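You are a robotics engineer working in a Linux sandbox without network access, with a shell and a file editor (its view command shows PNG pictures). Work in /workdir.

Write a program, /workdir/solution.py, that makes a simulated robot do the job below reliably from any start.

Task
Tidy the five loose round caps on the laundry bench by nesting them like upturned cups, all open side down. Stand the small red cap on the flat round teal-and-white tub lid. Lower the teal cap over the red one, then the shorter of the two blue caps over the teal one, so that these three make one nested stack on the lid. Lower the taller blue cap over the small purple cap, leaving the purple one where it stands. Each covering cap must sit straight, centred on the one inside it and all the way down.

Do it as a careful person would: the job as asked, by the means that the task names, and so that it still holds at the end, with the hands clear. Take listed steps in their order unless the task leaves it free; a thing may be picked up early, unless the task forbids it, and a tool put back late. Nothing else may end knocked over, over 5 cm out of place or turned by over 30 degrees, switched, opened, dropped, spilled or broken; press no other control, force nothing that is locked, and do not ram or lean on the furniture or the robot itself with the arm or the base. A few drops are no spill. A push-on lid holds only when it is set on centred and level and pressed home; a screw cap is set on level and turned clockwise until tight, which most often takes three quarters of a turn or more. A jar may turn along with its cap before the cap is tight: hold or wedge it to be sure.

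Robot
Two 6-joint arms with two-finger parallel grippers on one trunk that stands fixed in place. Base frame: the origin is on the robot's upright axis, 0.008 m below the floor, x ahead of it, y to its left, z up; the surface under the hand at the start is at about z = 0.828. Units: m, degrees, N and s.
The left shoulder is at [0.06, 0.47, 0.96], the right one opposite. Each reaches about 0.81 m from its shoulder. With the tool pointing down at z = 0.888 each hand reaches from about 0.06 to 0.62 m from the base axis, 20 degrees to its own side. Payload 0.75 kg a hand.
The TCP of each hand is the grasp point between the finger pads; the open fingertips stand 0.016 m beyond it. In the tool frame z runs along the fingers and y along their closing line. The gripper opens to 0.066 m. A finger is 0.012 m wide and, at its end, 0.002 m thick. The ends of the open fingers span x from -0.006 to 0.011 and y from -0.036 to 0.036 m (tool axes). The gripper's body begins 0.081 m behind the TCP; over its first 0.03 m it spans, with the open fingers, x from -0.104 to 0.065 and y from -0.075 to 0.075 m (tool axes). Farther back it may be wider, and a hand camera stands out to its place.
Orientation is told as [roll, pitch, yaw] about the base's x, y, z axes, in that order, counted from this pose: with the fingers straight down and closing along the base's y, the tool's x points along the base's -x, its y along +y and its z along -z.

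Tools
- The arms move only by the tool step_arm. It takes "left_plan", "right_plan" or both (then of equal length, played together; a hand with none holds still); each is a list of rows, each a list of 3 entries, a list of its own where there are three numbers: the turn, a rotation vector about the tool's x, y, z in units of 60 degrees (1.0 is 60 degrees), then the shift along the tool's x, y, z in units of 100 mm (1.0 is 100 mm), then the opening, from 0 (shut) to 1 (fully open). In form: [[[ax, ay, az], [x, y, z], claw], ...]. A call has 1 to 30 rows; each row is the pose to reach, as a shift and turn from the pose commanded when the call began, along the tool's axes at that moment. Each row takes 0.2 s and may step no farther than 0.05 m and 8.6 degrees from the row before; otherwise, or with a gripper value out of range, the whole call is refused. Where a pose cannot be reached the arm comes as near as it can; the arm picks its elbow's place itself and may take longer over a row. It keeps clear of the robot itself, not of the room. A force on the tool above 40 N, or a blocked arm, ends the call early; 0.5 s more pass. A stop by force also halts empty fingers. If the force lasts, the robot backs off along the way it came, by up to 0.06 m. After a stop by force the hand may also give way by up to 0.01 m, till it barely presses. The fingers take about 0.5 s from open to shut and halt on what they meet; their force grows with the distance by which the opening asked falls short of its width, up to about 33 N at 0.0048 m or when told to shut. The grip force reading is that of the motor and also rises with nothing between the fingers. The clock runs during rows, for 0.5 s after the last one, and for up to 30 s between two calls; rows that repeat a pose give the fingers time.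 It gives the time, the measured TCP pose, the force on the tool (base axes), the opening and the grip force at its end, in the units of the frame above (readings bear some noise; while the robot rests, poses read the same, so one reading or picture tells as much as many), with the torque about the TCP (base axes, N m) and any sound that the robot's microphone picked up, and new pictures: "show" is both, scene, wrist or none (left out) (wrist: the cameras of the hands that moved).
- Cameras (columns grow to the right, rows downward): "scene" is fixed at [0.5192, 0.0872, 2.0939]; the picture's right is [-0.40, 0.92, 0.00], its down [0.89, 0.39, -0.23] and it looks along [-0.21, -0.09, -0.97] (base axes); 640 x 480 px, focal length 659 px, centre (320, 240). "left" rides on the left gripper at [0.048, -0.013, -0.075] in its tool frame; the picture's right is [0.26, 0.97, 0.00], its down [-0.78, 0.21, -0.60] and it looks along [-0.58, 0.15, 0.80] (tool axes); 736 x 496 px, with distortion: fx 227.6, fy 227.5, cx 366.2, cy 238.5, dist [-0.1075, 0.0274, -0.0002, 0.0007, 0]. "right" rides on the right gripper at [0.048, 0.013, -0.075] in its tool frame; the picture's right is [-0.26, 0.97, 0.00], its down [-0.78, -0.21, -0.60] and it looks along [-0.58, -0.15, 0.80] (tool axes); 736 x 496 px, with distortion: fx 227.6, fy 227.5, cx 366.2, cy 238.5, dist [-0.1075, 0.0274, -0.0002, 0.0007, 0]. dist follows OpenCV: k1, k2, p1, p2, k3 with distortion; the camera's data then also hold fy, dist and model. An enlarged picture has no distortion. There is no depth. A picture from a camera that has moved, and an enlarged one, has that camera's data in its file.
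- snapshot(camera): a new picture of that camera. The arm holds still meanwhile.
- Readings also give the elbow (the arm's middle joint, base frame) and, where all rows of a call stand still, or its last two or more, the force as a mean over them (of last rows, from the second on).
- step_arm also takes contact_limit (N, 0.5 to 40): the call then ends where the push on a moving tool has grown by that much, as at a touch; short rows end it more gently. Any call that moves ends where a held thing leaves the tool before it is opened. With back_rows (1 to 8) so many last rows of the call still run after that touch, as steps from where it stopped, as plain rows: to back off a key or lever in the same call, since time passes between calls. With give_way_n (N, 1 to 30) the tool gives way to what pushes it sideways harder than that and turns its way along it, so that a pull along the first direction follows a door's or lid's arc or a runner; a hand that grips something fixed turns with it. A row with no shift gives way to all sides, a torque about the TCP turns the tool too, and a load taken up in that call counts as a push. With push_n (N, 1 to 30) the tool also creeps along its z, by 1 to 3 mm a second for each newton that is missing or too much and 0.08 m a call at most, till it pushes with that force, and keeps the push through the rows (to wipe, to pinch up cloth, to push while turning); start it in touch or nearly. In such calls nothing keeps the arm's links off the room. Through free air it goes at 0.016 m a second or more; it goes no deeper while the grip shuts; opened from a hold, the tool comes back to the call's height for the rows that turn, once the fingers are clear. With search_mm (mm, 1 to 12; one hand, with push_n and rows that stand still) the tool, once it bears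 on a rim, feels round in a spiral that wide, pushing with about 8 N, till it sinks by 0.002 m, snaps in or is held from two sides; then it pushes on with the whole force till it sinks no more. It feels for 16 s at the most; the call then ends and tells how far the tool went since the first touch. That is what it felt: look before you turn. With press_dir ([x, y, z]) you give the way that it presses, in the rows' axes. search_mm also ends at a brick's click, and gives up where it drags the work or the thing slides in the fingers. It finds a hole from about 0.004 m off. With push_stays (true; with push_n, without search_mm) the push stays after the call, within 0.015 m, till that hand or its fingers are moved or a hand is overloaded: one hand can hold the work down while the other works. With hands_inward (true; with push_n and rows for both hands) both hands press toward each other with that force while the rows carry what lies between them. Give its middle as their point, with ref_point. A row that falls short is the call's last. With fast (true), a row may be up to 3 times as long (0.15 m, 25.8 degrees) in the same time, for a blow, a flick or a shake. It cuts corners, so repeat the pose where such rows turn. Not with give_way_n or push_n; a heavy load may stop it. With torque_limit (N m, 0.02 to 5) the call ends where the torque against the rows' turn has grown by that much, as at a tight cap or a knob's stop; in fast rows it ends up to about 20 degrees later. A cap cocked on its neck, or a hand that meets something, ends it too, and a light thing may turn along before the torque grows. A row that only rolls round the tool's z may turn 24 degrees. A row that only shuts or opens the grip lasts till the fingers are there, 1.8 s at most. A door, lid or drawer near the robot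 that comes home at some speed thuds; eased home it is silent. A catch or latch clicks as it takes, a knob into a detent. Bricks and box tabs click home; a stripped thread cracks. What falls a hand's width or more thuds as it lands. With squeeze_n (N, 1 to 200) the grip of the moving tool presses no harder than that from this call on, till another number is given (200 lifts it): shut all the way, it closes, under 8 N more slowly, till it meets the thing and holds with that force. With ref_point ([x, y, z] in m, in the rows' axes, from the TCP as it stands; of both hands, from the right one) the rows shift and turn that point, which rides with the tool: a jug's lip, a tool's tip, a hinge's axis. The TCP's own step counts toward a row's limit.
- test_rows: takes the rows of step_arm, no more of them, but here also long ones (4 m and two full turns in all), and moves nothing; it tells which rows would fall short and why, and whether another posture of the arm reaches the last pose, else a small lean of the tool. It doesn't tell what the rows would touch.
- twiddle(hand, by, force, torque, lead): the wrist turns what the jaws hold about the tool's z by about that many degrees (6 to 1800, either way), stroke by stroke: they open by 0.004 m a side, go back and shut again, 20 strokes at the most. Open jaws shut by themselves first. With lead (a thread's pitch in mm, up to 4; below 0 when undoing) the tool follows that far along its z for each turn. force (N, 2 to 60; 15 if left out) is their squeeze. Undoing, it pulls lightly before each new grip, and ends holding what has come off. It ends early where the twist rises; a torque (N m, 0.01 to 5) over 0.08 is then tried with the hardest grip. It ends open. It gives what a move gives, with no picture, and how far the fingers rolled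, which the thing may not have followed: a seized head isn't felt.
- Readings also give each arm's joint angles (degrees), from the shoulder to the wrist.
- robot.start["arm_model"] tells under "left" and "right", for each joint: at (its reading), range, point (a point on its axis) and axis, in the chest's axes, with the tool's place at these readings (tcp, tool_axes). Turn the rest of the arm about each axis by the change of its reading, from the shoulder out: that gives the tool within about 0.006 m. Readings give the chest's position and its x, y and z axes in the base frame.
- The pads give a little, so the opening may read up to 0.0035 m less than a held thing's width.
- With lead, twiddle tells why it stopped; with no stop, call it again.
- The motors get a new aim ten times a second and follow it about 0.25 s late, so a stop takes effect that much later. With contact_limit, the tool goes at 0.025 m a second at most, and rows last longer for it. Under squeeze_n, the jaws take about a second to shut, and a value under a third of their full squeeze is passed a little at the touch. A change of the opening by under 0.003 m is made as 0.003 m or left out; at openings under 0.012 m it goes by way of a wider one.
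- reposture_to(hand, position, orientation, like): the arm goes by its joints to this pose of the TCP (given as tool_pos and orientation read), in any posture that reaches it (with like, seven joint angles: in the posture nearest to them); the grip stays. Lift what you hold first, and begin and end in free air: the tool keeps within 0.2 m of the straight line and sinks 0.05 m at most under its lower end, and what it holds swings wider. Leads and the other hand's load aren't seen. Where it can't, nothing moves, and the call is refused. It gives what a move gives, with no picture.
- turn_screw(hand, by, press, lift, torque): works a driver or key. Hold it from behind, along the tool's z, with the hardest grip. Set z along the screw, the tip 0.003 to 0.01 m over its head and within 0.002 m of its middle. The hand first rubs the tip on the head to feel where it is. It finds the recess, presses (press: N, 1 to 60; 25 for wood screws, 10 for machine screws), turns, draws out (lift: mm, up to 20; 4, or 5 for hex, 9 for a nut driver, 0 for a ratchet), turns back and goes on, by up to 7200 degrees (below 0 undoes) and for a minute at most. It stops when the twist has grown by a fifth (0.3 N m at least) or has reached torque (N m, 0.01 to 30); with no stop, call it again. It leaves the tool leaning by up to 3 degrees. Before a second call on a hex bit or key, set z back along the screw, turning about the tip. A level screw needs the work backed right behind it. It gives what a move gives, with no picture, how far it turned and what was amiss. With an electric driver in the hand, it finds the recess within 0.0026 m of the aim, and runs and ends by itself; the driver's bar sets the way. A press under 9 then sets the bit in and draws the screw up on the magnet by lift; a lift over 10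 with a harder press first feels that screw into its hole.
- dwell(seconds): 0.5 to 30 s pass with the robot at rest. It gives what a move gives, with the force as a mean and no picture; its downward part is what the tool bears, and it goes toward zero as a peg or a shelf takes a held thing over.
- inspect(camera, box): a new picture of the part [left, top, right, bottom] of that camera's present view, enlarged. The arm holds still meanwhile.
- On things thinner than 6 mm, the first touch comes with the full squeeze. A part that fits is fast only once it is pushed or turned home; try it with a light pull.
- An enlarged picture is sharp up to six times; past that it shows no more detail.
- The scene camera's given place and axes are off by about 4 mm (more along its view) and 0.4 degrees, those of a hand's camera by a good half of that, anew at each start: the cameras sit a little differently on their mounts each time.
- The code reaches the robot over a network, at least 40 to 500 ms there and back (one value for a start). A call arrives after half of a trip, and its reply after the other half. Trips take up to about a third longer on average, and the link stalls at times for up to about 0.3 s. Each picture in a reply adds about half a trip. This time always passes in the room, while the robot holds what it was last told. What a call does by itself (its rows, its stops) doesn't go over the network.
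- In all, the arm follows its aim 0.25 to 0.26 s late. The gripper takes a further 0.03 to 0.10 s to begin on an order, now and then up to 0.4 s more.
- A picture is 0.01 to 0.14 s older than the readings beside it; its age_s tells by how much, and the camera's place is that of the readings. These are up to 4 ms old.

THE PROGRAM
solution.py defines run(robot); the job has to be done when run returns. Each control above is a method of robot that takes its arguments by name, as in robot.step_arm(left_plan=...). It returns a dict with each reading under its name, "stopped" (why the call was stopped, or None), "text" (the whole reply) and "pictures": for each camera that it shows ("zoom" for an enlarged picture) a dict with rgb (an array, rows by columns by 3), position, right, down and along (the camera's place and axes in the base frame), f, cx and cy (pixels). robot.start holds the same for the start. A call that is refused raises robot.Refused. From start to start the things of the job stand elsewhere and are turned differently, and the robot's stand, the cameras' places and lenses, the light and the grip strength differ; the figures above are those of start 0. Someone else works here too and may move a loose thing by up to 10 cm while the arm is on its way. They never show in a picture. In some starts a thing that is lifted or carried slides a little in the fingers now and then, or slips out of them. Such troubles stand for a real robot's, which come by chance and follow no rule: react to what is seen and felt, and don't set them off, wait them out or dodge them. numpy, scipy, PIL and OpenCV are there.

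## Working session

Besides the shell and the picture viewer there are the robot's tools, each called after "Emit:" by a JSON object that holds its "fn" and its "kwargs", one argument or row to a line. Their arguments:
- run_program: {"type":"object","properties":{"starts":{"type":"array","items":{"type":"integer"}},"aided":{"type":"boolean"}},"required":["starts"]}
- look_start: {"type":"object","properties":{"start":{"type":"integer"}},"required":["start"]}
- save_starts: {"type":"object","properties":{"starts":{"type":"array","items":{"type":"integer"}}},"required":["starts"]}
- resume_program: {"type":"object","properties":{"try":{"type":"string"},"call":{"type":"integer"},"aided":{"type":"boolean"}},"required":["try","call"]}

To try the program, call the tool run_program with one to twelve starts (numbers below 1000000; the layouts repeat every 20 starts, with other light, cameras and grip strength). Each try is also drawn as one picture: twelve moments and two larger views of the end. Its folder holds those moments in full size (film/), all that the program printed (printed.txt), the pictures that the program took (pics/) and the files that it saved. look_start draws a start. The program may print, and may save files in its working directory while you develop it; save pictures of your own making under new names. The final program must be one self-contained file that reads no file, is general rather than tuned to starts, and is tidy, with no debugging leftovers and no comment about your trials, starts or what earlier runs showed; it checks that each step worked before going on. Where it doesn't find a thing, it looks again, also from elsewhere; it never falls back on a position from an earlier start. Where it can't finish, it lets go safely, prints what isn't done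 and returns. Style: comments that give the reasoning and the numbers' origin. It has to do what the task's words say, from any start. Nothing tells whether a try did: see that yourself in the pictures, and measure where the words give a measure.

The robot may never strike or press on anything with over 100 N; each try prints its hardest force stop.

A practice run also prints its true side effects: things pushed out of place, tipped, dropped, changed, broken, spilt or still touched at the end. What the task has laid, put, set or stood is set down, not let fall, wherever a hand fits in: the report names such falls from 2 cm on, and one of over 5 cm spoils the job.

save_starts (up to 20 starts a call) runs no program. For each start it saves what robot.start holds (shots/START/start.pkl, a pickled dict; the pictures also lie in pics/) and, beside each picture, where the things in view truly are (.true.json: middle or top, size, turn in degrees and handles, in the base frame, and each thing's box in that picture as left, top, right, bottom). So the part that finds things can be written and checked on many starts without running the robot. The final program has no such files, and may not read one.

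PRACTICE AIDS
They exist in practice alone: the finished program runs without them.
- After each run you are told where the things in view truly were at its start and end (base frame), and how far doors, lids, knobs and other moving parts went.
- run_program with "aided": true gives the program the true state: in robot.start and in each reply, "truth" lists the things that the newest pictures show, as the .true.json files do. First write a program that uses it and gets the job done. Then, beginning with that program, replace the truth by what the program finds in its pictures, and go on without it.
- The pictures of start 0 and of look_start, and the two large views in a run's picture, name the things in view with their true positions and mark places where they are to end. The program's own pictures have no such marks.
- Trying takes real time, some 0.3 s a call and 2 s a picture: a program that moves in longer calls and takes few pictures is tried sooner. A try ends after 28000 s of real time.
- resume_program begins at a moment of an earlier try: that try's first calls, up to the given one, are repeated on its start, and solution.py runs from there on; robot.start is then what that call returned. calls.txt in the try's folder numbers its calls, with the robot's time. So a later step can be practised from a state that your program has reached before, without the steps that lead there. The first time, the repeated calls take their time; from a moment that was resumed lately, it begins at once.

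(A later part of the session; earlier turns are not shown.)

```bash
cd /workdir && sed -n 420,1000p dev/main.py; cat dev/tail.py
```

```text
    @property
    def tool(self):
        return Pose(self.reading.axes @ self.bend, self.reading.foot)

    def read(self, reply):
        angles = reply[self.side + "_orientation"]
        self.reading = Pose(Rotation.from_euler("xyz", angles, degrees=True).as_matrix() @ TOOL_DOWN,
                            np.array(reply[self.side + "_tool_pos"]))
        self.opening = reply[self.side + "_opening"]
        # The joints are told to 0.1 degrees, 1 mm at the hand; the pose is finer.
        coarse = np.array(reply[self.side + "_joint angles"])[JOINTS]
        fine = self.solve(self.reading, coarse)
        self.joints = coarse if fine is None else fine

    def forward(self, joints):
        """The tool's pose as it would be read at these joint angles, and the Jacobian."""
        link = Pose(LEVEL, np.zeros(3))
        axes, pivots = [], []
        for axis, pivot, angle in zip(self.joint_axes, self.pivots, (joints - self.rest) * DEG):
            axes.append(link.axes @ axis)
            pivots.append(placed(pivot, link))
            turned = link.axes @ turn(axis * angle)
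            link = Pose(turned, pivots[-1] - turned @ pivot)
        tool = Pose(link.axes @ self.rest_tool.axes, placed(self.rest_tool.foot, link))
        return tool, np.hstack([np.cross(axes, tool.foot - np.array(pivots)), axes]).T

    def solve(self, pose, joints):
        """The joint angles near these at which the tool reads this pose, or None."""
        for _ in range(60):
            now, jacobian = self.forward(joints)
            error = np.r_[pose.foot - now.foot, turn_vector(pose.axes @ now.axes.T)]
            if np.abs(error).max() < 1e-6:
                inside = (joints > self.limits[:, 0]) & (joints < self.limits[:, 1])
                return joints if inside.all() else None
            step = np.linalg.solve(jacobian.T @ jacobian + 1e-6 * np.eye(6), jacobian.T @ error)
            joints = joints + step / DEG * min(1, 0.3 / np.abs(step).max())
        return None

    def bearing(self, place):
        return np.arctan2(*(place - self.shoulder)[1::-1]) / DEG

    def leaning(self, place, lean, swing=0):
        """Tool axes with level jaws, the fingers leaning away from the shoulder (degrees)."""
        angles = [-lean, self.bearing(place) + swing]
        return Rotation.from_euler("yz", angles, degrees=True).as_matrix() @ TOOL_DOWN

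    def at_ease(self, axes, place):
        """Whether this pose keeps elbow and wrist well clear of being stretched straight.

        A nearly straight wrist has to spin its forearm for every small turn of the tool.
        """
        waist = self.bearing(place) * self.joint_axes[0, 2]
        joints = self.solve(Pose(axes @ self.bend.T, place), np.array([waist, 20, 90, 0, 40, 0]))
        return joints is not None and joints[2] > 28 and joints[4] > 20

    def check(self, reply):
        """Take a reply's readings.  A stopped call leaves the commanded pose unknown."""
        self.read(reply)
        if reply["stopped"]:
            self.command = None
            raise Trouble(f"the {self.side} arm stopped: {reply['stopped']}")

    def reposture(self, pose):
        """Go to an absolute pose, after which the commanded pose is known."""
        angles = Rotation.from_matrix(pose.axes @ TOOL_DOWN).as_euler("xyz", degrees=True)
        self.check(self.robot.reposture_to(hand=self.side, position=pose.foot.tolist(),
                                           orientation=angles.tolist(),
                                           like=np.insert(self.joints, 2, 0).tolist()))
        self.command = self.solve(pose, self.joints)

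    def step(self, rows, **options):
        self.check(self.robot.step_arm(**{self.side + "_plan": rows}, **options))

    def send(self, commands):
        """Command these joint angles one after another, as rows of tool poses."""
        for first in range(0, len(commands), 30):
            batch = commands[first:first + 30]
            start = self.forward(self.command)[0]
            poses = [self.forward(command)[0] for command in batch]
            self.step([[(turn_vector(start.axes.T @ pose.axes) / (60 * DEG)).tolist(),
                        ((pose.foot - start.foot) @ start.axes / 0.1).tolist(), self.claw]
                       for pose in poses])
            self.command = batch[-1]

    def lead_scale(self, place):
        return np.array([1, flat(place - self.shoulder), 1, 1, 1, 1])

    def move(self, place, axes, pace=SLOW):
        """Take the TCP straight to a pose, leading each joint by its friction.

        Without the lead, the shoulder's dead band alone is worth 30 mm of height.
        """
        start, before = self.reading, self.joints
        twist = turn_vector(axes @ self.bend.T @ start.axes.T)
        count = int(max(3, np.linalg.norm(place - start.foot) / pace + 1,
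                        np.linalg.norm(twist) / (4 * DEG) + 1))
        joints, lead, commands = before, self.command - before, []
        for part in np.arange(1, count + 1) / count:
            part = (part + np.sin(part * np.pi / 2)) / 2  # eases into the end
            at = start.foot + (place - start.foot) * part
            ahead = self.solve(Pose(turn(twist * part) @ start.axes, at), joints)
            if ahead is None:
                raise Trouble(f"the {self.side} arm cannot reach {np.round(place, 3)}")
            ways = np.sign(ahead - joints) * (np.abs(ahead - joints) > STILL / count)
            needed = np.select([ways == way for way in self.lead],
                               [value * self.lead_scale(at) for value in self.lead.values()], lead)
            if np.abs(needed - lead).max() > 0.4:  # take up the slack before going on
                commands.append(joints + 0.8 * needed + 0.2 * lead)
            joints, lead = ahead, needed
            commands.append(joints + lead)
        self.send(commands + commands[-1:])
        shown = (self.command - self.joints) / self.lead_scale(place)
        for way, value in self.lead.items():
            turned = (ways == way) & ((self.joints - before) * way > 0.15)
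            likely = np.clip(shown, LEAD[way] - LEAD_RANGE, LEAD[way] + LEAD_RANGE)
            value[turned] += 0.3 * (likely - value)[turned]

    def settle(self, place, axes, pace=SLOW, within=0.6 * MM):
        """Move, and touch up: every move ends some 0.7 mm astray, 1 mm in height."""
        for _ in range(5):
            self.move(place, axes, pace)
            error = place - self.reading.foot
            if flat(error) < within and abs(error[2]) < 2 * within:
                break

    def grip(self, claw):
        self.claw = claw
        self.step([[[0, 0, 0], [0, 0, 0], claw]] * 4, squeeze_n=SQUEEZE)

    def enlarge(self, points_in_tool, margin):
        box = self.lens.box(points_in_tool, margin)
        return self.robot.inspect(camera=self.side, box=box)["pictures"]["zoom"]

    def look(self, points, margin):
        """An enlarged view of these points."""
        picture = self.enlarge((points - self.tool.foot) @ self.tool.axes, margin)
        # The arm may have crept on since the last reply; the picture tells where it is now.
        camera = camera_pose(picture)
        axes = camera.axes @ self.mount.axes.T
        self.reading = Pose(axes, camera.foot - axes @ self.mount.foot)
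        joints = self.solve(self.reading, self.joints)
        self.joints = self.joints if joints is None else joints
        return View(picture, Pose(self.tool.axes @ self.lens.axes,
                                  placed(self.lens.position, self.tool)))

    def finger_screens(self):
        return [placed(finger, self.tool)
                for finger in fingers(np.vstack([FINGERTIP, KNUCKLE]), self.opening)]

    def find_camera(self):
        """Find from the open fingertips where the camera truly sits on its mount."""
        parts = [Part(tip, "dark", 1, 0) for tip in fingers(FINGERTIP, self.opening)]
        inward = np.array([0, -np.sign(self.home[1]), 0])
        for aside in (0.0, 0.08, 0.16):  # in case something dark lies behind a fingertip
            if aside:
                self.move(self.home + aside * inward, TOOL_DOWN, FAST)
            picture = self.enlarge(np.vstack([part.points for part in parts]), 5 * MM)
            offset, share = fit(View(picture, self.mount), parts,
                                lambda x: [Pose(LEVEL, x)] * 2, [10 * MM] * 3, WIDE)
            if share > SEEN:
                self.lens.position = self.mount.foot - offset
                return
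        raise Trouble(f"the {self.side} camera does not show its fingertips")


# ---------------------------------------------------------------------------- the job

# The middle of the stretch of bench that the hands reach, and its radius; the height is
# only a first guess, which the lid's size in the picture replaces.
BENCH_MIDDLE, BENCH_RADIUS = np.array([0.40, 0.0, 0.82]), 0.45
CLEAR = 11 * MM  # the room left when passing over or beside things
LEANS = (35, 40, 30, 45, 25, 50, 20, 55)  # degrees, the best first
SWINGS = (0, 12, -12, 24, -24, 36, -36, 50, -50, 70, -70, 90, -90)
WALL = 2 * MM  # the thickness of a cap's wall
CENTRED = 2.1 * MM  # a cover farther than this from its inner cap's axis is set again
ON_LID = 8 * MM  # the same for the red cap: the stack then stays on the flat label
ROUNDS = 16  # four moves do the job; the rest is for putting mishaps right


class Job:
    def __init__(self, robot):
        self.robot = robot
        self.arms = [Arm(robot, "left"), Arm(robot, "right")]
        self.bench = BENCH_MIDDLE[2]
        self.scene = None  # the last view of the whole bench
        self.at = {}  # the map: each thing's foot where it was last seen
        self.seen = set()  # the things that are in sight
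        self.held = None  # the name of the cap in the hand
        self.hold = None  # its pose in tool axes

    # ---- the scene camera

    def on_lid(self, foot):
        return flat(foot - self.at["lid"]) < SHAPES["lid"].radius

    def standing(self, foot):
        """This foot at the height of what it stands on."""
        return np.r_[foot[:2], self.bench + SHAPES["lid"].height * self.on_lid(foot)]

    def candidates(self, name, count):
        """Likely feet of a thing, the likeliest first, each with an enlarged view."""
        taken = []
        for _ in range(count):
            foot, contrast = match(self.scene, SHAPES[name], np.r_[BENCH_MIDDLE[:2], self.bench],
                                   BENCH_RADIUS, taken=taken)
            if contrast < 0.1:  # a top that glares white still has more, from its edge
                return
            taken.append(foot)
            box = self.scene.box(foot + 20 * MM * UP, 68 * MM)
            yield foot, View(self.robot.inspect(camera="scene", box=box)["pictures"]["zoom"])

    def survey_lid(self):
        for foot, view in self.candidates("lid", 3):
            pose, share = fit_thing(view, "lid", Pose(LEVEL, foot), [30 * MM] * 3, 0.01 * DEG, WIDE)
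            if share > SEEN:
                break
        else:
            raise Trouble("the lid is not in sight")
        if "lid" not in self.at:
            self.bench = pose.foot[2]
            self.at["lid"] = pose.foot
        # Keep one bench height, so that surveys compare; what stands on the lid goes with it.
        sight = pose.foot - self.scene.position
        moved = pose.foot + sight * (self.bench - pose.foot[2]) / sight[2] - self.at["lid"]
        for name in [name for name, foot in self.at.items() if self.on_lid(foot)]:
            self.at[name] = self.at[name] + moved

    def survey_caps(self, names):
        """Find the caps of one colour; the two blue ones are told apart by their outlines."""
        fits = []
        for spot, (foot, view) in enumerate(self.candidates(names[0], len(names) + 1)):
            for name in names:
                start, _ = match(view, SHAPES[name], self.standing(foot), 15 * MM)
                pose, share = fit_thing(view, name, Pose(LEVEL, start),
                                        [10 * MM, 10 * MM, 0.01 * MM], 0.01 * DEG, NARROW)
                if share > SEEN:
                    fits.append((share, spot, name, pose.foot))
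            if len({f[1] for f in fits}) == len(names):
                break
        while fits:
            _, spot, name, foot = max(fits, key=lambda f: f[0])
            fits = [f for f in fits if f[1] != spot and f[2] != name]
            self.at[name] = foot
            self.seen.add(name)

    def survey(self):
        self.scene = View(self.robot.snapshot(camera="scene")["pictures"]["scene"])
        self.survey_lid()
        before, seen_before = dict(self.at), self.seen
        self.seen = {"lid"}
        for colour in ("red", "teal", "purple", "blue"):
            names = [name for name in SHAPES if colour in name and name != self.held]
            if names:
                self.survey_caps(names)
        for cap, base in reversed(STEPS):
            if base in self.seen or not {cap, base} <= set(before):
                continue
            off = self.at[base] - self.at[cap]
            play = SHAPES[cap].radius - WALL - SHAPES[base].radius
            if base not in seen_before and flat(before[base] - before[cap]) < play + MM:
                self.at[base] = before[base] + self.at[cap] - before[cap]  # it goes along
            elif play < flat(off) < SHAPES[cap].radius:
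                self.at[base] = self.at[cap] + off * play / flat(off)  # its cover pushed it

    def undone(self):
        """The steps that the map shows to be open, in their order."""
        def done(cap, base):
            if cap not in self.at or base not in self.at:
                return False
            off = flat(self.at[cap] - self.at[base])
            return off < ON_LID if base == "lid" else off < CENTRED and base not in self.seen

        return [step for step in STEPS if not done(*step)]

    # ---- planning

    @staticmethod
    def grip_height(cap):
        """The pads take a cap just under its rounded top edge, the tips clear of the bench."""
        return SHAPES[cap].height * 0.7 - MM

    def near(self, foot):
        """The things that stand at this foot, one inside or upon the other."""
        return [name for name, at in self.at.items() if flat(at - foot) < 15 * MM]

    def room(self, points, but):
        """The least distance from these points of the map to the things on the bench."""
        gaps = [np.inf]
        for name in set(self.at) - set(but):
            offsets = points - self.at[name]
            aside = np.hypot(offsets[:, 0], offsets[:, 1]) - SHAPES[name].radius
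            gaps.append(np.maximum(aside, offsets[:, 2] - SHAPES[name].height).min())
        return min(gaps)

    def best_swing(self, arm, cap, foot, lean):
        """The room that the open hand has at this foot, and the least swing that gives it."""
        hand = np.vstack([BODY, *fingers(np.vstack([FINGERTIP, KNUCKLE]), 0.066)])
        best = (-np.inf, None)
        for swing in SWINGS:
< truncated lines 300-339 >
... watch_held(self, arm, view):
        """Measure anew how the cap sits in the fingers, as it may have slid."""
        pose, share = max((fit_thing(view, self.held, self.held_pose(arm), [5 * MM] * 3,
                                     5 * DEG, reaches) for reaches in (NARROW, WIDE)),
                          key=lambda result: result[1])
        if share < SEEN:
            raise Trouble(f"the {self.held} cap is not seen between the fingers")
        self.note_hold(arm, pose)

    def watch(self, arm, name, fresh=False):
        """Look at a standing thing, and at the held cap; gives the thing's foot as read.

        fresh: the hand has come some way, so the thing has to be sought first.  Otherwise
        it is tracked, and the last estimate stands for as much as is hidden of it.
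        """
        below = "lid" if self.on_lid(self.at[name]) else name
        offset = self.at[name] - self.at[below]
        expected = self.at[below] + arm.shift
        bodies = [SHAPES[n].parts[0].points + self.at[n] + arm.shift for n in {name, below}]
        if self.held:
            bodies.append(placed(SHAPES[self.held].parts[0].points, self.held_pose(arm)))
        view = arm.look(np.vstack(bodies), (25 if fresh else 8) * MM)
        screens = arm.finger_screens()
        if self.held:
            self.watch_held(arm, view)
            screens.append(placed(SHAPES[self.held].parts[0].points, self.held_pose(arm)))
        if fresh:
            # Before an arm's first look, the bench's height is known to 15 mm or so.
            feet = [match(view, SHAPES[below], expected + UP * rise * MM, 35 * MM, screens)[0]
                    for rise in ((0,) if arm.has_looked else (-12, 0, 12, 24))] + [expected]
            shift = np.array([20, 20, 2 if arm.has_looked else 20]) * MM
            tilt = (1 if arm.has_looked else 4) * DEG
        else:
            feet, shift, tilt = [expected], np.array([1, 1, 0.5]) * MM, 0.2 * DEG
        upon = [SHAPES[name].parts[0].points + offset] * (name != below)
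        pose, share = max((fit_thing(view, below, Pose(LEVEL, foot), shift, tilt,
                                     WIDE if fresh else NARROW, screens + [b + foot for b in upon])
                           for foot in feet), key=lambda result: result[1])
        if upon and share > SEEN:
            pose, offset, share = fit_stack(view, name, pose, offset, shift, tilt, screens)
        if share < SEEN:
            if self.held and not upon and not fresh and (
                    self.held_pose(arm).foot - expected)[2] < 0.7 * SHAPES[name].height:
                return expected  # it has gone out of sight inside its cover
            raise Trouble(f"the {name} one is not where it was")
        self.at[name] = self.at[below] + offset
        self.seen.add(name)
        # What stands on the bench is upright: the tilt that was seen is the hand's own.
        upright, tool = righting(pose.axes[:, 2]), arm.tool
        arm.bend = arm.reading.axes.T @ upright @ tool.axes
        arm.shift = tool.foot + upright @ (pose.foot - tool.foot) - self.at[below]
        arm.has_looked = True
        for other in self.arms:  # most of the shift is the scene camera's, and so is shared
            if not other.has_looked:
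                other.shift = arm.shift
        return self.at[name] + arm.shift

    # ---- handling

    def pick(self, arm, cap, lean):
        """Come down round the cap, correcting at each stop: the widest leaves 4 mm a side."""
        swing = self.best_swing(arm, cap, self.at[cap], lean)[1]
        foot = self.at[cap] + arm.shift

        def aim(rise):
            axes = arm.leaning(foot, lean, swing)
            return foot + UP * (self.grip_height(cap) + rise) - axes @ PINCH, axes

        arm.move(*aim(120 * MM - self.grip_height(cap)), FAST)
        arm.settle(*aim(65 * MM), FAST / 2, within=3 * MM)
        foot = self.watch(arm, cap, fresh=True)
        arm.settle(*aim(40 * MM), within=1.5 * MM)
        foot = self.watch(arm, cap, fresh=True)
        for rise in (30, 12, 0):
            arm.settle(*aim(rise * MM), within=MM)
            foot = self.watch(arm, cap)
        if np.linalg.norm(aim(0)[0] - arm.tool.foot) > 2.5 * MM:
            arm.settle(*aim(0))
        arm.grip(0.0)
        if not self.grips(arm, cap):
            raise Trouble(f"the fingers did not shut on the {cap} cap")
        self.held = cap
        self.note_hold(arm, Pose(LEVEL, foot))

    @staticmethod
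    def grips(arm, cap):
        """Whether the fingers are shut on this cap; the pads give by up to 3.5 mm."""
        return arm.claw == 0 and -6 * MM < arm.opening - 2 * SHAPES[cap].radius < 4 * MM

    def aim_held(self, arm, foot, swing):
        """The tool's place and axes that stand the held cap upright with its rim at foot."""
        axes = righting(self.held_pose(arm).axes[:, 2]) @ arm.tool.axes
        heading = np.arctan2(-axes[0, 1], axes[1, 1])
        axes = turn(UP * ((arm.bearing(foot) + swing) * DEG - heading)) @ axes
        return foot - axes @ self.hold.foot, axes

    def carry(self, arm, goal, swing):
        """Lift the held cap no higher than the things on its way ask for, and take it there."""
        load = np.vstack([BODY, *fingers(np.vstack([FINGERTIP, KNUCKLE]), arm.opening),
                          placed(SHAPES[self.held].parts[0].points[:96:4], self.hold),
                          self.hold.foot])
        start = arm.tool
        place, axes = self.aim_held(arm, goal + arm.shift, swing)
        above = np.r_[start.foot[:2], place[2]]
        ends = placed(load, Pose(start.axes, above)), placed(load, Pose(axes, place))
        swept = np.vstack(np.linspace(*ends, 20)) - arm.shift
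        rise = 0.0
        while self.room(swept + UP * rise, [self.held]) < CLEAR - 2 * MM:
            rise += 2 * MM
        if above[2] + rise > start.foot[2] + 2 * MM:
            arm.settle(above + UP * rise, start.axes, 2 * SLOW, within=1.5 * MM)
        arm.settle(place + UP * rise, axes, FAST / 2, within=1.5 * MM)

    def lower(self, arm, base, swing):
        """Lower the held cap round its base in stages, centring it anew after each."""
        floor, top = (SHAPES[base].height, 0.0) if base == "lid" else (0.0, SHAPES[base].height)
        seat = self.at[base] + arm.shift + UP * floor
        goal = np.inf
        for _ in range(16):
            error = self.held_pose(arm).foot - seat
            height, centred = error[2], flat(error) < 0.9 * MM
            if goal < 0 and height < 1.5 * MM and flat(error) < 1.5 * MM:
                return
            stuck = height > max(goal, 0) + 4 * MM and height > top / 2
            if stuck or height > top + 7 * MM or (height > top + MM and not centred):
                goal = top + 4 * MM  # line up just over the opening
            elif height > 5.5 * MM or not centred:
                goal = max(height - 11 * MM, 3.5 * MM)
            else:
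                goal = -MM  # the arm is soft: this presses with about a newton
            if goal > 0:
                arm.settle(*self.aim_held(arm, seat + UP * goal, swing))
            else:
                arm.move(*self.aim_held(arm, seat + UP * goal, swing), SLOW / 2)
            seat = self.watch(arm, base) + UP * floor
        raise Trouble(f"the {self.held} cap does not go down")

    def place(self, arm, base, lean):
        swing = self.best_swing(arm, self.held, self.at[base], lean)[1]
        if swing is None:
            raise Trouble(f"the {base} one is out of reach")
        # Travel low and rise only beside the base.
        back = (self.held_pose(arm).foot - arm.shift - self.at[base]) * [1, 1, 0]
        short = SHAPES[self.held].radius + SHAPES[base].radius + CLEAR
        if flat(back) > short:
            self.carry(arm, self.at[base] + back * short / flat(back) + UP * CLEAR, swing)
        self.carry(arm, self.at[base] + UP * (SHAPES[base].height + CLEAR), swing)
        self.watch(arm, base, fresh=True)
        self.lower(arm, base, swing)
        self.let_go(arm)

    def set_aside(self, arm, lean, spots):
        """Stand the held cap on the first of these spots that the hand can get at."""
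        for foot in spots:
            room, swing = self.best_swing(arm, self.held, foot, lean)
            if room > 2 * MM:
                self.carry(arm, foot + UP * CLEAR, swing)
                # Bare wood gives the camera no height; the map's is good to 3 mm.
                arm.move(*self.aim_held(arm, foot + arm.shift - UP * 3 * MM, swing))
                self.at[self.held] = foot
                self.let_go(arm)
                return
        raise Trouble(f"there is no free spot for the {self.held} cap")

    def let_go(self, arm):
        self.held = None
        arm.grip(1.0)

    def withdraw(self, arm):
        """Open the hand, raise it straight off whatever it stands round, and park it."""
        if arm.claw < 1:
            self.let_go(arm)
        if arm.command is None:
            up = UP @ arm.reading.axes
            arm.step([[[0, 0, 0], (up * 0.05 * k).tolist(), 1.0] for k in range(1, 25)])
            arm.reposture(arm.reading)
        if flat(arm.reading.foot - arm.home) < 30 * MM:
            return
        free = self.bench + arm.shift[2] + 110 * MM
        for rise, pace in ((30 * MM, SLOW), (np.inf, FAST / 2)):
            rise = min(rise, free - arm.reading.foot[2])
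            if rise > 0:
                arm.move(arm.reading.foot + UP * rise, arm.tool.axes, pace)
        arm.move(arm.home, TOOL_DOWN, FAST)

    def advance(self):
        """Make the one move that the first open step calls for."""
        cap, base = self.undone()[0]
        if cap not in self.at or base not in self.at:
            raise Trouble(f"the {cap} cap or its place is not in sight")
        plan = self.plan(cap, self.at[base]) if cap in self.seen else None
        if plan:
            arm, lean = plan
            self.pick(arm, cap, lean)
            try:
                self.place(arm, base, lean)
            except Trouble:
                if arm.command is not None and self.grips(arm, cap):
                    self.scene = View(self.robot.snapshot(camera="scene")["pictures"]["scene"])
                    self.set_aside(arm, lean, self.free_spots(cap, self.at[cap]))
                raise
            return
        # The cap is covered, or no one hand spans its way: clear it, or bring it nearer.
        outer = set(self.near(self.at[cap])) & self.seen - {"lid"}
        if not outer:
            raise Trouble(f"the {cap} cap is not in sight")
        cap = outer.pop()
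        for foot in self.free_spots(cap, self.at[base]):
            plan = self.plan(cap, foot)
            if plan:
                self.pick(plan[0], cap, plan[1])
                self.set_aside(*plan, [foot])
                return
        raise Trouble(f"no hand can get at the {cap} cap")

    def work(self):
        for arm in self.arms:
            arm.reposture(Pose(TOOL_DOWN, arm.home))
        for arm in self.arms:
            arm.find_camera()
        for rounds_left in reversed(range(ROUNDS)):
            try:
                for arm in self.arms:
                    self.withdraw(arm)
                self.survey()
                if not self.undone() or not rounds_left:
                    return
                self.advance()
            except (Trouble, self.robot.Refused) as trouble:
                print("Looking again:", trouble)


def run(robot):
    job = Job(robot)
    job.work()
    for cap, base in job.undone():
        print(f"Not done: the {cap} cap is not seated on the {base} one.")


# ======== DEV TAIL
import pickle, os, time
_LOG=[];_N={'zoom':0};_TR={}
_SZ={(0.036,0.028):'red',(0.112,0.01):'lid',(0.05,0.036):'teal',(0.058,0.04):'short blue',(0.057,0.052):'tall blue',(0.04,0.024):'purple'}
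np.set_printoptions(linewidth=200,suppress=True,precision=1)
_F=None
def _p(*a):
    print(*a,file=_F,flush=True)
class _Spy:
    def __init__(s,r): s.r=r;s.start=r.start;s.Refused=r.Refused;s.n=0
    def __getattr__(s,k):
        def f(**kw):
            rep=getattr(s.r,k)(**kw);s.n+=1;_N['call']=s.n
            if 't' in rep:_N['t']=rep['t']
            for c,p in rep.get('pictures',{}).items():
                if c=='zoom': p['idx']=_N['zoom'];_N['zoom']+=1
            for t in rep.get('truth') or []:
                if t['name']=='lid':
                    n=_SZ.get((t['size'][0],t['size'][2]));_TR[n]=t
            if rep.get('stopped') or 'sound' in rep.get('text','').lower(): _p('  !!',s.n,k,rep['stopped'],[l for l in rep['text'].split('\n') if 'ound' in l])
            return rep
        return f
_vi=View.__init__
def _vinit(s,picture,camera=None):
    _vi(s,picture,camera);s.meta={k:v for k,v in picture.items() if k!='rgb'}
View.__init__=_vinit
def _wrapfit(fn,kind):
    def f(view,*a):
        r=fn(view,*a);_LOG.append((kind,view.meta,(view.axes,view.position),[tuple(x) if isinstance(x,Pose) else x for x in a],[tuple(x) if isinstance(x,Pose) else x for x in r],dict(_TR),_N.get('ctx')))
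        _p('     fit',len(_LOG)-1,kind,a[0],'z%d'%view.meta['idx'],'d',(r[0].foot-a[1].foot)*1e3,'tilt',r[0].axes[:2,2]/DEG,'q %.2f'%r[-1],r[1]*1e3 if kind=='stack' else '')
        return r
    return f
fit_thing=_wrapfit(fit_thing,'thing');fit_stack=_wrapfit(fit_stack,'stack')
def _after(cls,name,fn):
    o=getattr(cls,name)
    def f(s,*a,**k):
        old=_N.get('ctx');_N['ctx']=name
        try:r=o(s,*a,**k)
        except Trouble as e:
            _p('  TROUBLE in',name,e);raise
        finally:_N['ctx']=old
        fn(s,r,*a,**k);return r
    setattr(cls,name,f)
def _tr(n): return (np.array(_TR[n]['centre'])*1e3,_TR[n]['tilt']) if n in _TR else ''
def _w(s,r,arm,name,*a,**k):
    _p('  watch c%d t%.0f'%(_N['call'],_N['t']),name,'shift',arm.shift*1e3,'bend',turn_vector(arm.bend)/DEG,*(('err',(s.held_pose(arm).foot-r)*1e3,'hold',s.hold.foot*1e3,s.hold.axes[:2,2]/DEG,'op %.1f'%(arm.opening*1e3),*_tr(s.held)) if s.held else ('pinch',(placed(PINCH,arm.tool)-r)*1e3)),*_tr(name))
_after(Job,'watch',_w)
_after(Job,'watch_held',lambda *a:0)
_after(Job,'survey',lambda s,r,*a,**k:_p('SURVEY c%d'%_N['call'],' '.join('%s%s'%(n[:2],(s.at[n]*1e3).round(1).tolist()) for n in sorted(s.seen)),'off',[(c,round(flat(s.at[c]-s.at[b])*1e3,1)) for c,b in STEPS if c in s.at and b in s.at]))
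_after(Job,'plan',lambda s,r,*a:_p('PLAN',a[0],r and (r[0].side,r[1])))
_after(Arm,'grip',lambda s,r,*a:_p('  GRIP c%d'%_N['call'],a,s.opening,s.joints))
_after(Arm,'find_camera',lambda s,r:_p('MOUNT',(s.lens.position-s.mount.foot)*1e3))
_run=run
def run(robot):
    global _F
    _F=open('dbg.txt','w');_LOG.clear();_N['zoom']=0;t=time.process_time()
    try:_run(_Spy(robot))
    finally:
        pickle.dump(_LOG,open('fits.pkl','wb'));_F.close()
        L=open('dbg.txt').read().split('\n');print([l[l.index('off'):] for l in L if l.startswith('SURVEY')][-1:],'plans',sum(l.startswith('PLAN') for l in L),'zooms',_N['zoom'],'cpu',round(time.process_time()-t))
```

```bash
cd /workdir && sed -n 712,765p dev/main.py; cat dev/ed.py; cat dev/rp.py; cat dev/bench.py; ls runs | tail -20; ls dev
```

```text
        return min(gaps)

    def best_swing(self, arm, cap, foot, lean):
        """The room that the open hand has at this foot, and the least swing that gives it."""
        hand = np.vstack([BODY, *fingers(np.vstack([FINGERTIP, KNUCKLE]), 0.066)])
        best = (-np.inf, None)
        for swing in SWINGS:
            axes = arm.leaning(foot, lean, swing)
            place = foot + UP * self.grip_height(cap) - axes @ PINCH
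            room = self.room(placed(hand, Pose(axes, place)), self.near(foot) + ["lid", cap])
            if min(room, CLEAR) > best[0] and all(
                    arm.at_ease(axes, place + arm.shift + UP * rise) for rise in (0, 60 * MM)):
                best = (min(room, CLEAR), swing)
        return best

    def plan(self, cap, goal):
        """The arm and lean that suit both ends of the way: the cap keeps its lean in the hand."""
        best, merit = None, (2 * MM, 0)
        for arm in sorted(self.arms, key=lambda a: flat(self.at[cap] - a.shoulder)):
            for lean in LEANS:
                rooms, swings = zip(*(self.best_swing(arm, cap, end, lean)
                                      for end in (self.at[cap], goal)))
                if None not in swings and (min(rooms), -np.abs(swings).sum()) > merit:
                    best, merit = (arm, lean), (min(rooms), -np.abs(swings).sum())
                if merit == (CLEAR, 0):
                    return best
        return best

    def free_spots(self, cap, goal):
        """Places on bare wood with room for a hand round the cap, nearest the goal first."""
        grid = np.mgrid[-10:11, -10:11].reshape(2, -1).T * 20 * MM
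        patch = rings([(radius, 0) for radius in (15, 30, 45)])
        for step in sorted(grid, key=flat):
            foot = np.r_[goal[:2] + step, self.bench]
            wood = self.scene.sample(self.scene.tint("wood"), self.scene.rays(patch + foot)[0][None])
            if (wood > 0).mean() > 0.95 and self.room(patch + foot, [cap]) > 0:
                yield foot

    # ---- the hand camera

    def held_pose(self, arm):
        return Pose(arm.tool.axes @ self.hold.axes, placed(self.hold.foot, arm.tool))

    def note_hold(self, arm, pose):
        self.hold = Pose(arm.tool.axes.T @ pose.axes, (pose.foot - arm.tool.foot) @ arm.tool.axes)

    def watch_held(self, arm, view):
        """Measure anew how the cap sits in the fingers, as it may have slid."""
        pose, share = max((fit_thing(view, self.held, self.held_pose(arm), [5 * MM] * 3,
                                     5 * DEG, reaches) for reaches in (NARROW, WIDE)),
                          key=lambda result: result[1])
        if share < SEEN:
            raise Trouble(f"the {self.held} cap is not seen between the fingers")
        self.note_hold(arm, pose)
class Ed:
    def __init__(s,f='/workdir/dev/main.py'): s.f=f;s.s=open(f).read()
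    def between(s,a,b,new):
        i=s.s.index(a);j=s.s.index(b,i) if b else len(s.s);s.s=s.s[:i]+new+s.s[j:]
    def rep(s,a,b):
        assert s.s.count(a)==1,(s.s.count(a),a);s.s=s.s.replace(a,b)
    def save(s): open(s.f,'w').write(s.s)
import sys,pickle,glob,os,cv2,numpy as np
sys.path.insert(0,'/workdir/dev')
import main as M
from main import *
np.set_printoptions(linewidth=200,suppress=True,precision=2)
def zfiles(run): return sorted(glob.glob(f'{run}/pics/*_zoom.png'),key=lambda f:int(os.path.basename(f).split('_')[0]))
def load(run):
    L=pickle.load(open(f'{run}/fits.pkl','rb'));return L,zfiles(run)
def view(l,Z):
    p=dict(l[1]);p['rgb']=cv2.imread(Z[p['idx']])[:,:,::-1].copy();v=View(p,Pose(*l[2]));v.bgr=p['rgb'][:,:,::-1].copy();return v
def draw(v,im,pts,col):
    h=v.hull(pts)
    if len(h): cv2.polylines(im,[np.int32(np.round(v.pixels(v.rays(h)[0])*16))],True,col,1,cv2.LINE_AA,4)
def drawthing(v,im,name,pose,col):
    for p in SHAPES[name].parts: draw(v,im,placed(p.points,Pose(*pose)),col)
def sheet(ims,out,cols=3,w=620):
    o=[]
    for im in ims:
        h=int(w*.68);s=min(w/im.shape[1],h/im.shape[0]);im=cv2.resize(im,None,fx=s,fy=s,interpolation=cv2.INTER_AREA);c=np.zeros((h,w,3),np.uint8);c[:im.shape[0],:im.shape[1]]=im[:h,:w];o.append(c)
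    while len(o)%cols:o.append(o[0]*0)
    cv2.imwrite(out,np.vstack([np.hstack(o[i:i+cols]) for i in range(0,len(o),cols)]))
def show(run,ids,out='pics/a.png',cols=3,w=620,raw=False):
    L,Z=load(run);ims=[]
    for i in ids:
        l=L[i];v=view(l,Z);im=v.bgr.copy();a=l[3]
        if not raw:
            n='lid' if l[0]=='stack' else a[0]
            drawthing(v,im,n,a[1],(0,0,255));drawthing(v,im,n,l[4][0],(0,255,255))
            if l[0]=='stack':
                b=Pose(*l[4][0]);drawthing(v,im,a[0],Pose(b.axes,placed(l[4][1],b)),(0,255,255))
            for s in (a[5] if len(a)>5 else []): draw(v,im,s,(255,0,255))
        cv2.putText(im,'%d %s %.2f'%(i,a[0],l[4][-1]),(3,20),0,0.7,(0,255,0),2);ims.append(im)
    sheet(ims,out,cols,w)
if __name__=='__main__':
    raw='raw' in sys.argv
    ids=[int(x) for x in sys.argv[2:] if x!='raw']
    show(glob.glob('runs/'+sys.argv[1]+'*')[0],ids,cols=2 if len(ids)<=4 else 3,w=736 if len(ids)<=4 else 620,raw=raw)
def edgeim(v,name,pose,sc,reach,gain=1.0):
    im=np.uint8(np.clip((v.bgr/255.)**0.65*255*gain,0,255));ps=SHAPES[name].parts
    E,t=visible_edges(v,ps,[pose]*len(ps),sc,reach);m=misses(v,E,[pose]*len(ps));k=0
    for p in ps:
        h=v.hull(placed(p.points,pose));o=v.outline(h)[0]
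        for x in v.pixels(v.rays(o[::3])[0]):cv2.circle(im,tuple(np.int32(x*16)),8,(255,255,255),-1,cv2.LINE_AA,4)
    for i,pts,nr,fd in E:
        for x in v.pixels(fd):
            cv2.circle(im,tuple(np.int32(x*16)),20,(0,255,0) if abs(m[k])<.4*MM else (0,0,255),-1,cv2.LINE_AA,4);k+=1
    return im
import sys;sys.path.insert(0,'dev')
from rp import *
from collections import defaultdict
for run in sorted(sum([glob.glob('runs/'+a+'*') for a in sys.argv[1:]],[])):
    L,Z=load(run);G=defaultdict(list);R=defaultdict(list)
    for l in L:G[l[1]['idx']].append(l)
    for idx,g in G.items():
        H=[l for l in g if l[6]=='watch_held'];B=[l for l in g if l[6]=='watch']
        if not H or not B:continue
        v=view(H[0],Z);a,qa=max((fit_thing(v,l[3][0],Pose(*l[3][1]),*l[3][2:]) for l in H),key=lambda r:r[1]);cap=H[0][3][0];T=H[0][5]
        l=B[-1];base=l[3][0]
        if l[0]=='stack':b,o,qb=fit_stack(v,base,Pose(*l[3][1]),*l[3][2:]);bf=placed(o,b)
        else:b,qb=max((fit_thing(v,l[3][0],Pose(*l[3][1]),*l[3][2:]) for l in B),key=lambda r:r[1]);bf=b.foot
        if qb<SEEN:continue
        d=(a.foot-bf)@righting(b.axes[:,2]).T;e=d-(np.array(T[cap]['centre'])-T[base]['centre'])*[1,1,0]
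        t=a.axes[:,2]-b.axes[:,2];e=e+t*SHAPES[cap].height/2
        u=(a.foot-v.position)*[1,1,0];u/=np.linalg.norm(u)
        R[cap].append([e@u*1e3,np.cross(u,e)[2]*1e3,t@u/DEG,np.cross(u,t)[2]/DEG,T[cap]['tilt'],qa,qb])
    for c,o in R.items():print(run[5:],'%-10s'%c,len(o),'along,side,tilt,tilt,true,q,q',np.mean(o,0),'sd',np.std(o,0)[:4],'minq',np.min(o,0)[5:])
002_start0
003_start0
004_start0
005_start1
005_start2
006_start0
007_start3
007_start4
007_start5
007_start6
007_start7
007_start8
008_start3
008_start6
009_start3
009_start4
009_start5
009_start7
009_start8
009_start9
an3.py
an3b.py
an5.py
bench.py
cal1.py
cal2.py
cal3.py
cal4.py
cal5.py
col.py
ed.py
fing.py
ld.py
main.py
main_v1.py
mont.py
probe7.py
probe_common.py
rp.py
shape.py
t_plan.py
t_scene.py
tail.py
vis.py
```

```bash
cd /workdir && cat dev/cal5.py; grep -v '     fit' runs/009_start8/dbg.txt | cut -c1-260 | sed -n 1,90p
```

```text
import sys;sys.path.insert(0,'dev')
from rp import *
import cal2
for n in sys.argv[1:]:
  for free in ([3,4],[1,3,4]) if n=='tall blue' else ([2,3,4],):
    V=[]
    for run in ('runs/008_start3','runs/008_start6'):
        L,Z=load(run);seen=set()
        for l in L:
            if l[0]=='thing' and l[3][0]==n and l[6]=='watch' and l[4][1]>.55 and l[1]['idx'] not in seen and len(seen)<5:
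                seen.add(l[1]['idx']);V.append([view(l,Z),Pose(*l[4][0]),l[3][5]])
    cal2.joint(n,V,free);print([(w[1].axes[:2,2]/DEG).round(1).tolist() for w in V])
MOUNT [ 0.3 -0.6 -2.7]
MOUNT [ 0.5 -1.  -2.7]
SURVEY c11 li[476.5, 44.4, 807.0] pu[366.6, -56.6, 807.0] re[386.6, 162.8, 807.0] sh[491.6, -128.0, 807.0] ta[376.3, -178.3, 807.0] te[491.5, 213.9, 807.0] off [('red', 148.6), ('teal', 116.7), ('short blue', 341.9), ('tall blue', 122.1)]
PLAN red ('left', 20)
  watch c14 t12 red shift [-0.8 10.2  2.3] bend [-3.7 -1.5  1.3] pinch [ 1.9 -9.5 81.9] [383. 169. 825.] 0
  watch c16 t16 red shift [ 0.  10.2  4.2] bend [-3.8 -1.9  1.4] pinch [-1.7 -1.  57.3] [383. 169. 825.] 0
  watch c20 t21 red shift [ 0.  10.3  4.5] bend [-3.8 -1.9  1.4] pinch [ 0.3 -0.  47.7] [383. 169. 825.] 0
  watch c22 t23 red shift [-0.5 11.3  5. ] bend [-3.9 -1.9  1.4] pinch [ 0.6 -0.5 30.6] [383. 169. 825.] 0
  watch c24 t25 red shift [-0.6 12.1  5.3] bend [-3.9 -1.8  1.4] pinch [ 0.7 -1.1 18.7] [383. 169. 825.] 0
  GRIP c25 (0.0,) 0.0348 [ 40.1  19.  112.4   9.   31.   -8.4]
  watch c31 t39 lid shift [-1.3 10.4  5.5] bend [-3.8 -0.4  1.3] err [ 0.8  1.9 18.4] hold [ 8.   0.2 22.8] [-17.9  -0. ] op 34.8 [474.  52. 844.] 1 [473.  51. 816.] 0
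  watch c37 t47 lid shift [-1.4 10.6  5.7] bend [-3.8 -0.4  1.3] err [ 1.1  0.  13.2] hold [ 7.8  0.2 22.9] [-16.8  -0.4] op 34.8 [474.  50. 838.] 1 [473.  51. 816.] 0
  watch c43 t55 lid shift [-1.5 10.2  5.6] bend [-3.8 -0.4  1.3] err [ 0.5  1.4 11.8] hold [ 7.7  0.1 23. ] [-16.2  -0.1] op 34.8 [473.  52. 837.] 2 [473.  51. 816.] 0
  watch c45 t56 lid shift [-1.8 10.4  5.6] bend [-3.8 -0.4  1.3] err [-0.1 -0.3 13.3] hold [ 7.7  0.1 23. ] [-16.3  -0.1] op 34.8 [473.  50. 839.] 2 [473.  51. 816.] 0
  watch c47 t58 lid shift [-1.6 10.4  5.4] bend [-3.8 -0.2  1.3] err [-0.6 -0.5  9.8] hold [ 7.7  0.2 23. ] [-16.2  -0.1] op 34.8 [472.  50. 835.] 2 [473.  51. 816.] 0
  GRIP c48 (1.0,) 0.0658 [43.5 43.5 66.   5.7 54.8 -3.2]
SURVEY c58 li[476.5, 44.4, 807.0] pu[366.6, -56.6, 807.0] re[475.9, 43.8, 816.6] sh[491.6, -128.0, 807.0] ta[376.3, -178.3, 807.0] te[491.5, 213.9, 807.0] off [('red', 0.8), ('teal', 170.8), ('short blue', 341.9), ('tall blue', 122.1)]
PLAN teal ('left', 25)
  watch c61 t81 teal shift [ 0.3 10.9  4.2] bend [-3.9 -1.   1.4] pinch [-2.1  0.2 90.8] [489. 220. 829.] 0
  watch c63 t84 teal shift [-0.2 11.3  5.1] bend [-3.6 -0.9  1.3] pinch [ 0.1 -0.6 63.2] [489. 220. 829.] 0
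  watch c65 t86 teal shift [-0.5 11.7  5.3] bend [-3.6 -0.9  1.3] pinch [-0.  -0.4 54.7] [489. 220. 829.] 0
  watch c67 t88 teal shift [-0.6 12.3  5.3] bend [-3.6 -0.8  1.2] pinch [-0.3 -0.6 35.7] [489. 220. 829.] 0
  watch c69 t90 teal shift [-0.7 13.1  5.7] bend [-3.5 -0.7  1.2] pinch [-0.6 -0.1 23.5] [489. 220. 829.] 0
  GRIP c70 (0.0,) 0.049 [ 27.7  24.1 104.3   9.5  27.8  -9. ]
  watch c75 t103 red shift [-0.6 11.7  5.1] bend [-4.   0.1  1.4] err [-0.2  2.1 39. ] hold [11.1 -0.  27.4] [-23.2   0.1] op 49.0 [472.  52. 877.] 1 [472.  50. 835.] 0
  watch c79 t108 red shift [-0.9 11.8  5.4] bend [-3.9  0.1  1.4] err [ 0.3  0.4 33.4] hold [11.2 -0.  27.3] [-23.8   0.3] op 49.0 [473.  50. 872.] 0 [472.  50. 835.] 0
  watch c85 t117 red shift [-0.6 12.   5.4] bend [-3.9  0.1  1.4] err [ 0.2 -0.5 23.1] hold [11.2 -0.  27.3] [-24.1   0.1] op 49.0 [472.  49. 862.] 1 [472.  50. 835.] 0
  watch c87 t119 red shift [-0.4 12.2  5.5] bend [-3.8  0.1  1.3] err [-0.2  0.  12.3] hold [11.2  0.  27.3] [-23.7   0. ] op 49.0 [472.  50. 851.] 1 [472.  50. 835.] 0
  watch c91 t124 red shift [-0.5 11.9  5.8] bend [-3.8 -0.   1.3] err [-0.3  0.   3.9] hold [11.2  0.2 27.2] [-24.7  -0.3] op 49.0 [472.  50. 842.] 0 [472.  50. 835.] 0
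  watch c93 t126 red shift [-0.2 12.4  5.8] bend [-3.8 -0.   1.3] err [-0.5 -0.1  0.8] hold [11.   0.3 27.3] [-24.   -0.6] op 49.0 [471.  50. 839.] 1 [472.  50. 835.] 0
  GRIP c94 (1.0,) 0.066 [43.3 37.2 78.8  7.8 38.7 -6.2]
SURVEY c103 li[476.4, 44.4, 807.0] pu[366.6, -56.6, 807.0] sh[491.6, -128.0, 807.0] ta[376.3, -178.3, 807.0] te[474.9, 43.5, 816.6] off [('red', 0.9), ('teal', 0.9), ('short blue', 172.3), ('tall blue', 122.1)]
PLAN short blue ('right', 30)
  watch c106 t149 short blue shift [-3.1  6.   5.1] bend [ 3.9 -0.6 -2.2] pinch [ 3.4  6.7 92.5] [ 487. -122.  831.] 0
  watch c108 t152 short blue shift [-2.6  5.   5.9] bend [ 3.9 -0.7 -2.2] pinch [-0.5  1.2 65.3] [ 487. -122.  831.] 0
  watch c110 t154 short blue shift [-2.7  4.9  6.2] bend [ 3.9 -0.7 -2.2] pinch [-0.4 -0.5 56.6] [ 487. -122.  831.] 0
  watch c112 t157 short blue shift [-3.2  4.4  6.4] bend [ 3.9 -0.6 -2.2] pinch [ 0.8  0.2 38.9] [ 487. -122.  831.] 0
  watch c114 t159 short blue shift [-3.2  4.1  6.3] bend [ 3.8 -0.4 -2.2] pinch [ 0.3  0.2 26.6] [ 487. -122.  831.] 0
  GRIP c115 (0.0,) 0.0575 [37.3 30.6 93.7 11.  26.8 -9.2]
  watch c122 t175 teal shift [-3.2  4.3  5.9] bend [ 4.2  0.4 -2.3] err [ 0.3 -0.5 47. ] hold [15.3 -0.6 28.6] [-27.    0.8] op 57.5 [472.  49. 887.] 0 [471.  50. 839.] 0
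  watch c127 t181 teal shift [-3.2  4.5  6. ] bend [ 4.   0.3 -2.2] err [ 0.1  0.3 39.1] hold [15.2 -0.7 28.5] [-27.    0.7] op 57.5 [472.  50. 879.] 1 [471.  50. 839.] 0
  watch c130 t185 teal shift [-3.6  4.7  6.1] bend [ 3.9  0.3 -2.2] err [ 0.2  0.2 26.8] hold [15.1 -0.8 28.5] [-27.9   0.5] op 57.5 [472.  50. 867.] 1 [471.  50. 839.] 0
  watch c136 t193 teal shift [-3.3  4.4  6.1] bend [ 3.9  0.4 -2.2] err [-0.3  0.3 14.6] hold [15.  -0.7 28.6] [-27.8   0.4] op 57.5 [471.  50. 855.] 0 [471.  50. 839.] 0
  watch c142 t201 teal shift [-3.3  4.4  6.3] bend [ 3.9  0.3 -2.2] err [ 0.1 -0.1  3.3] hold [15.1 -0.6 28.5] [-27.9   0.2] op 57.5 [472.  50. 844.] 0 [471.  50. 839.] 0
  watch c144 t203 teal shift [-3.3  4.4  6.2] bend [ 3.9  0.3 -2.2] err [ 0.1 -0.2  0.1] hold [15.2 -0.5 28.6] [-28.1  -0.1] op 57.5 [472.  50. 841.] 0 [471.  50. 839.] 0
  GRIP c145 (1.0,) 0.066 [50.1 51.5 52.8  6.5 46.6 -3.4]
SURVEY c156 li[476.3, 44.4, 807.0] pu[366.6, -56.6, 807.0] sh[375.0, -179.0, 807.0] ta[474.8, 42.6, 816.6] off [('red', 0.9), ('teal', 0.6), ('short blue', 244.4), ('tall blue', 146.8)]
PLAN short blue ('right', 25)
  watch c159 t227 short blue shift [-0.4  8.4 12.6] bend [ 3.6  1.  -2. ] pinch [-2.5 -3.2 88.7] [472.  50. 841.] 0
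  watch c161 t230 short blue shift [-0.6  8.8 13.7] bend [ 3.4  0.8 -1.9] pinch [ 1.5 -0.6 66.8] [472.  50. 841.] 0
  watch c163 t232 short blue shift [-0.7  8.1 14.5] bend [ 3.4  0.9 -1.9] pinch [ 1.1  0.9 57.8] [472.  50. 841.] 0
  watch c166 t236 short blue shift [-0.4  8.  15.4] bend [ 3.4  0.9 -1.9] pinch [ 0.   0.6 37.8] [472.  50. 841.] 0
  watch c168 t238 short blue shift [-0.4  7.7 15.8] bend [ 3.3  1.  -1.9] pinch [ 0.8 -0.8 26.2] [472.  50. 841.] 0
  GRIP c169 (0.0,) 0.0542 [ 41.8  13.2 119.7  10.5  21.6  -9.5]
  watch c176 t256 teal shift [-3.8  4.8  5.8] bend [ 3.9  0.4 -2.2] err [ 7.1  2.8 70.9] hold [11.5 -1.2 31.3] [-21.6   1.3] op 54.2 [472.  50. 841.] 0 [471.  50. 839.] 0
  TROUBLE in watch_held the short blue cap is not seen between the fingers
  TROUBLE in watch the short blue cap is not seen between the fingers
  GRIP c193 (1.0,) 0.066 [ 40.7  15.  118.7  15.3  24.4 -14. ]
SURVEY c203 li[476.4, 44.4, 807.0] pu[366.6, -56.6, 807.0] sh[371.0, -181.8, 807.0] ta[475.1, 43.3, 816.6] off [('red', 0.9), ('teal', 1.3), ('short blue', 248.8), ('tall blue', 147.5)]
PLAN short blue ('right', 25)
  watch c206 t311 short blue shift [-0.9  8.6 12.7] bend [ 3.1  1.3 -1.8] pinch [-2.  -2.5 87.1] [472.  50. 841.] 0
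  watch c208 t314 short blue shift [-1.1  8.5 13.6] bend [ 3.   1.3 -1.7] pinch [ 1.1  0.2 66.7] [472.  50. 841.] 0
  watch c214 t322 short blue shift [-1.   8.2 14.4] bend [ 3.1  1.3 -1.7] pinch [ 0.9  0.2 55.7] [472.  50. 841.] 0
  watch c216 t324 short blue shift [-0.9  8.  15.4] bend [ 3.1  1.4 -1.7] pinch [ 0.3  0.5 38.7] [472.  50. 841.] 0
  watch c218 t326 short blue shift [-0.8  7.8 15.8] bend [ 3.1  1.5 -1.8] pinch [ 0.6  0.9 27. ] [472.  50. 841.] 0
  GRIP c219 (0.0,) 0.0542 [ 42.   12.3 121.3  11.6  20.3 -10.5]
  watch c224 t342 teal shift [-3.7  4.4  5.8] bend [ 4.   0.3 -2.2] err [ 5.8  5.4 70.6] hold [11.9 -1.1 31.4] [-22.3   0.9] op 54.2 [472.  50. 841.] 0 [471.  50. 839.] 0
  watch c230 t353 teal shift [-4.2  3.6  6.1] bend [ 3.7  0.3 -2.1] err [ 1.9  2.2 41.2] hold [13.4 -1.6 33.2] [-23.6   1.5] op 54.2 [472.  50. 841.] 0 [471.  49. 839.] 0
  watch c234 t358 teal shift [-3.8  3.6  6. ] bend [ 3.8  0.3 -2.1] err [-0.1  0.6 40. ] hold [13.1 -1.7 33.6] [-22.9   1.7] op 54.2 [472.  50. 841.] 0 [471.  49. 839.] 0
  TROUBLE in watch_held the short blue cap is not seen between the fingers
  TROUBLE in watch the short blue cap is not seen between the fingers
  GRIP c249 (1.0,) 0.066 [ 40.6  13.8 120.8  16.4  22.8 -15.3]
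SURVEY c259 li[476.5, 43.9, 807.0] pu[366.6, -56.6, 807.0] sh[362.7, -185.4, 807.0] ta[475.4, 43.1, 816.6] off [('red', 0.9), ('teal', 3.6), ('short blue', 251.9), ('tall blue', 147.6)]
PLAN tall blue ('left', 30)
  watch c262 t410 tall blue shift [ 0.3 12.3  5.1] bend [-4.3 -0.1  1.6] pinch [ -0.7  -0.5 101.5] [ 360. -177.  837.] 0
  watch c264 t414 tall blue shift [ 0.  12.4  5.5] bend [-4.   0.1  1.4] pinch [-0.4 -0.5 75. ] [ 360. -177.  837.] 0
  watch c266 t416 tall blue shift [ 0.3 12.9  5.4] bend [-3.9  0.1  1.4] pinch [ 0.2  0.2 65.8] [ 360. -177.  837.] 0
  watch c268 t418 tall blue shift [ 0.3 13.3  5.4] bend [-3.9  0.1  1.4] pinch [-0.8 -0.5 47.2] [ 360. -177.  837.] 0
  watch c270 t420 tall blue shift [ 0.6 13.3  5.8] bend [-3.8  0.1  1.3] pinch [ 0.3  0.7 35.5] [ 360. -177.  837.] 0
  GRIP c271 (0.0,) 0.0573 [43.1 34.5 83.2  8.7 32.6 -7.5]
  GRIP c275 (1.0,) 0.066 [ 50.6  25.5 102.3  12.9  22.7 -12.5]
SURVEY c284 li[476.6, 43.8, 807.0] pu[366.6, -56.6, 807.0] sh[376.1, 40.9, 807.0] ta[364.2, -184.6, 807.0] te[476.2, 43.5, 816.6] off [('red', 3.1), ('teal', 3.6), ('short blue', 100.2), ('tall blue', 128.0)]
PLAN teal ('left', 35)
  watch c287 t458 teal shift [ 0.8 13.6  5.3] bend [-4.1  0.2  1.5] pinch [-1.   0.6 89.1] [473.  50. 839.] 0
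  watch c289 t461 teal shift [ 1.1 14.   5.5] bend [-4.   0.2  1.4] pinch [-1.   0.2 62.2] [473.  50. 839.] 0
  watch c291 t464 teal shift [ 1.3 14.3  5.6] bend [-3.9  0.2  1.4] pinch [-1.2  0.2 53.8] [473.  50. 839.] 0
  watch c293 t466 teal shift [ 1.9 14.4  5.7] bend [-3.8  0.2  1.3] pinch [-0.6  0.3 36. ] [473.  50. 839.] 0
  watch c297 t472 teal shift [ 1.8 14.6  6. ] bend [-3.8  0.1  1.3] pinch [ 0.1 -0.  25.4] [473.  50. 839.] 0
  GRIP c298 (0.0,) 0.049 [ 43.   33.7  88.7  11.9  22.6 -11. ]
  watch c301 t479 red shift [ 1.2 13.7  5.2] bend [-4.   0.2  1.4] err [ 2.9  2.8 41. ] hold [17.1 -0.  26.4] [-32.8   0.1] op 49.0 [476.  52. 879.] 1 [472.  49. 835.] 0
```

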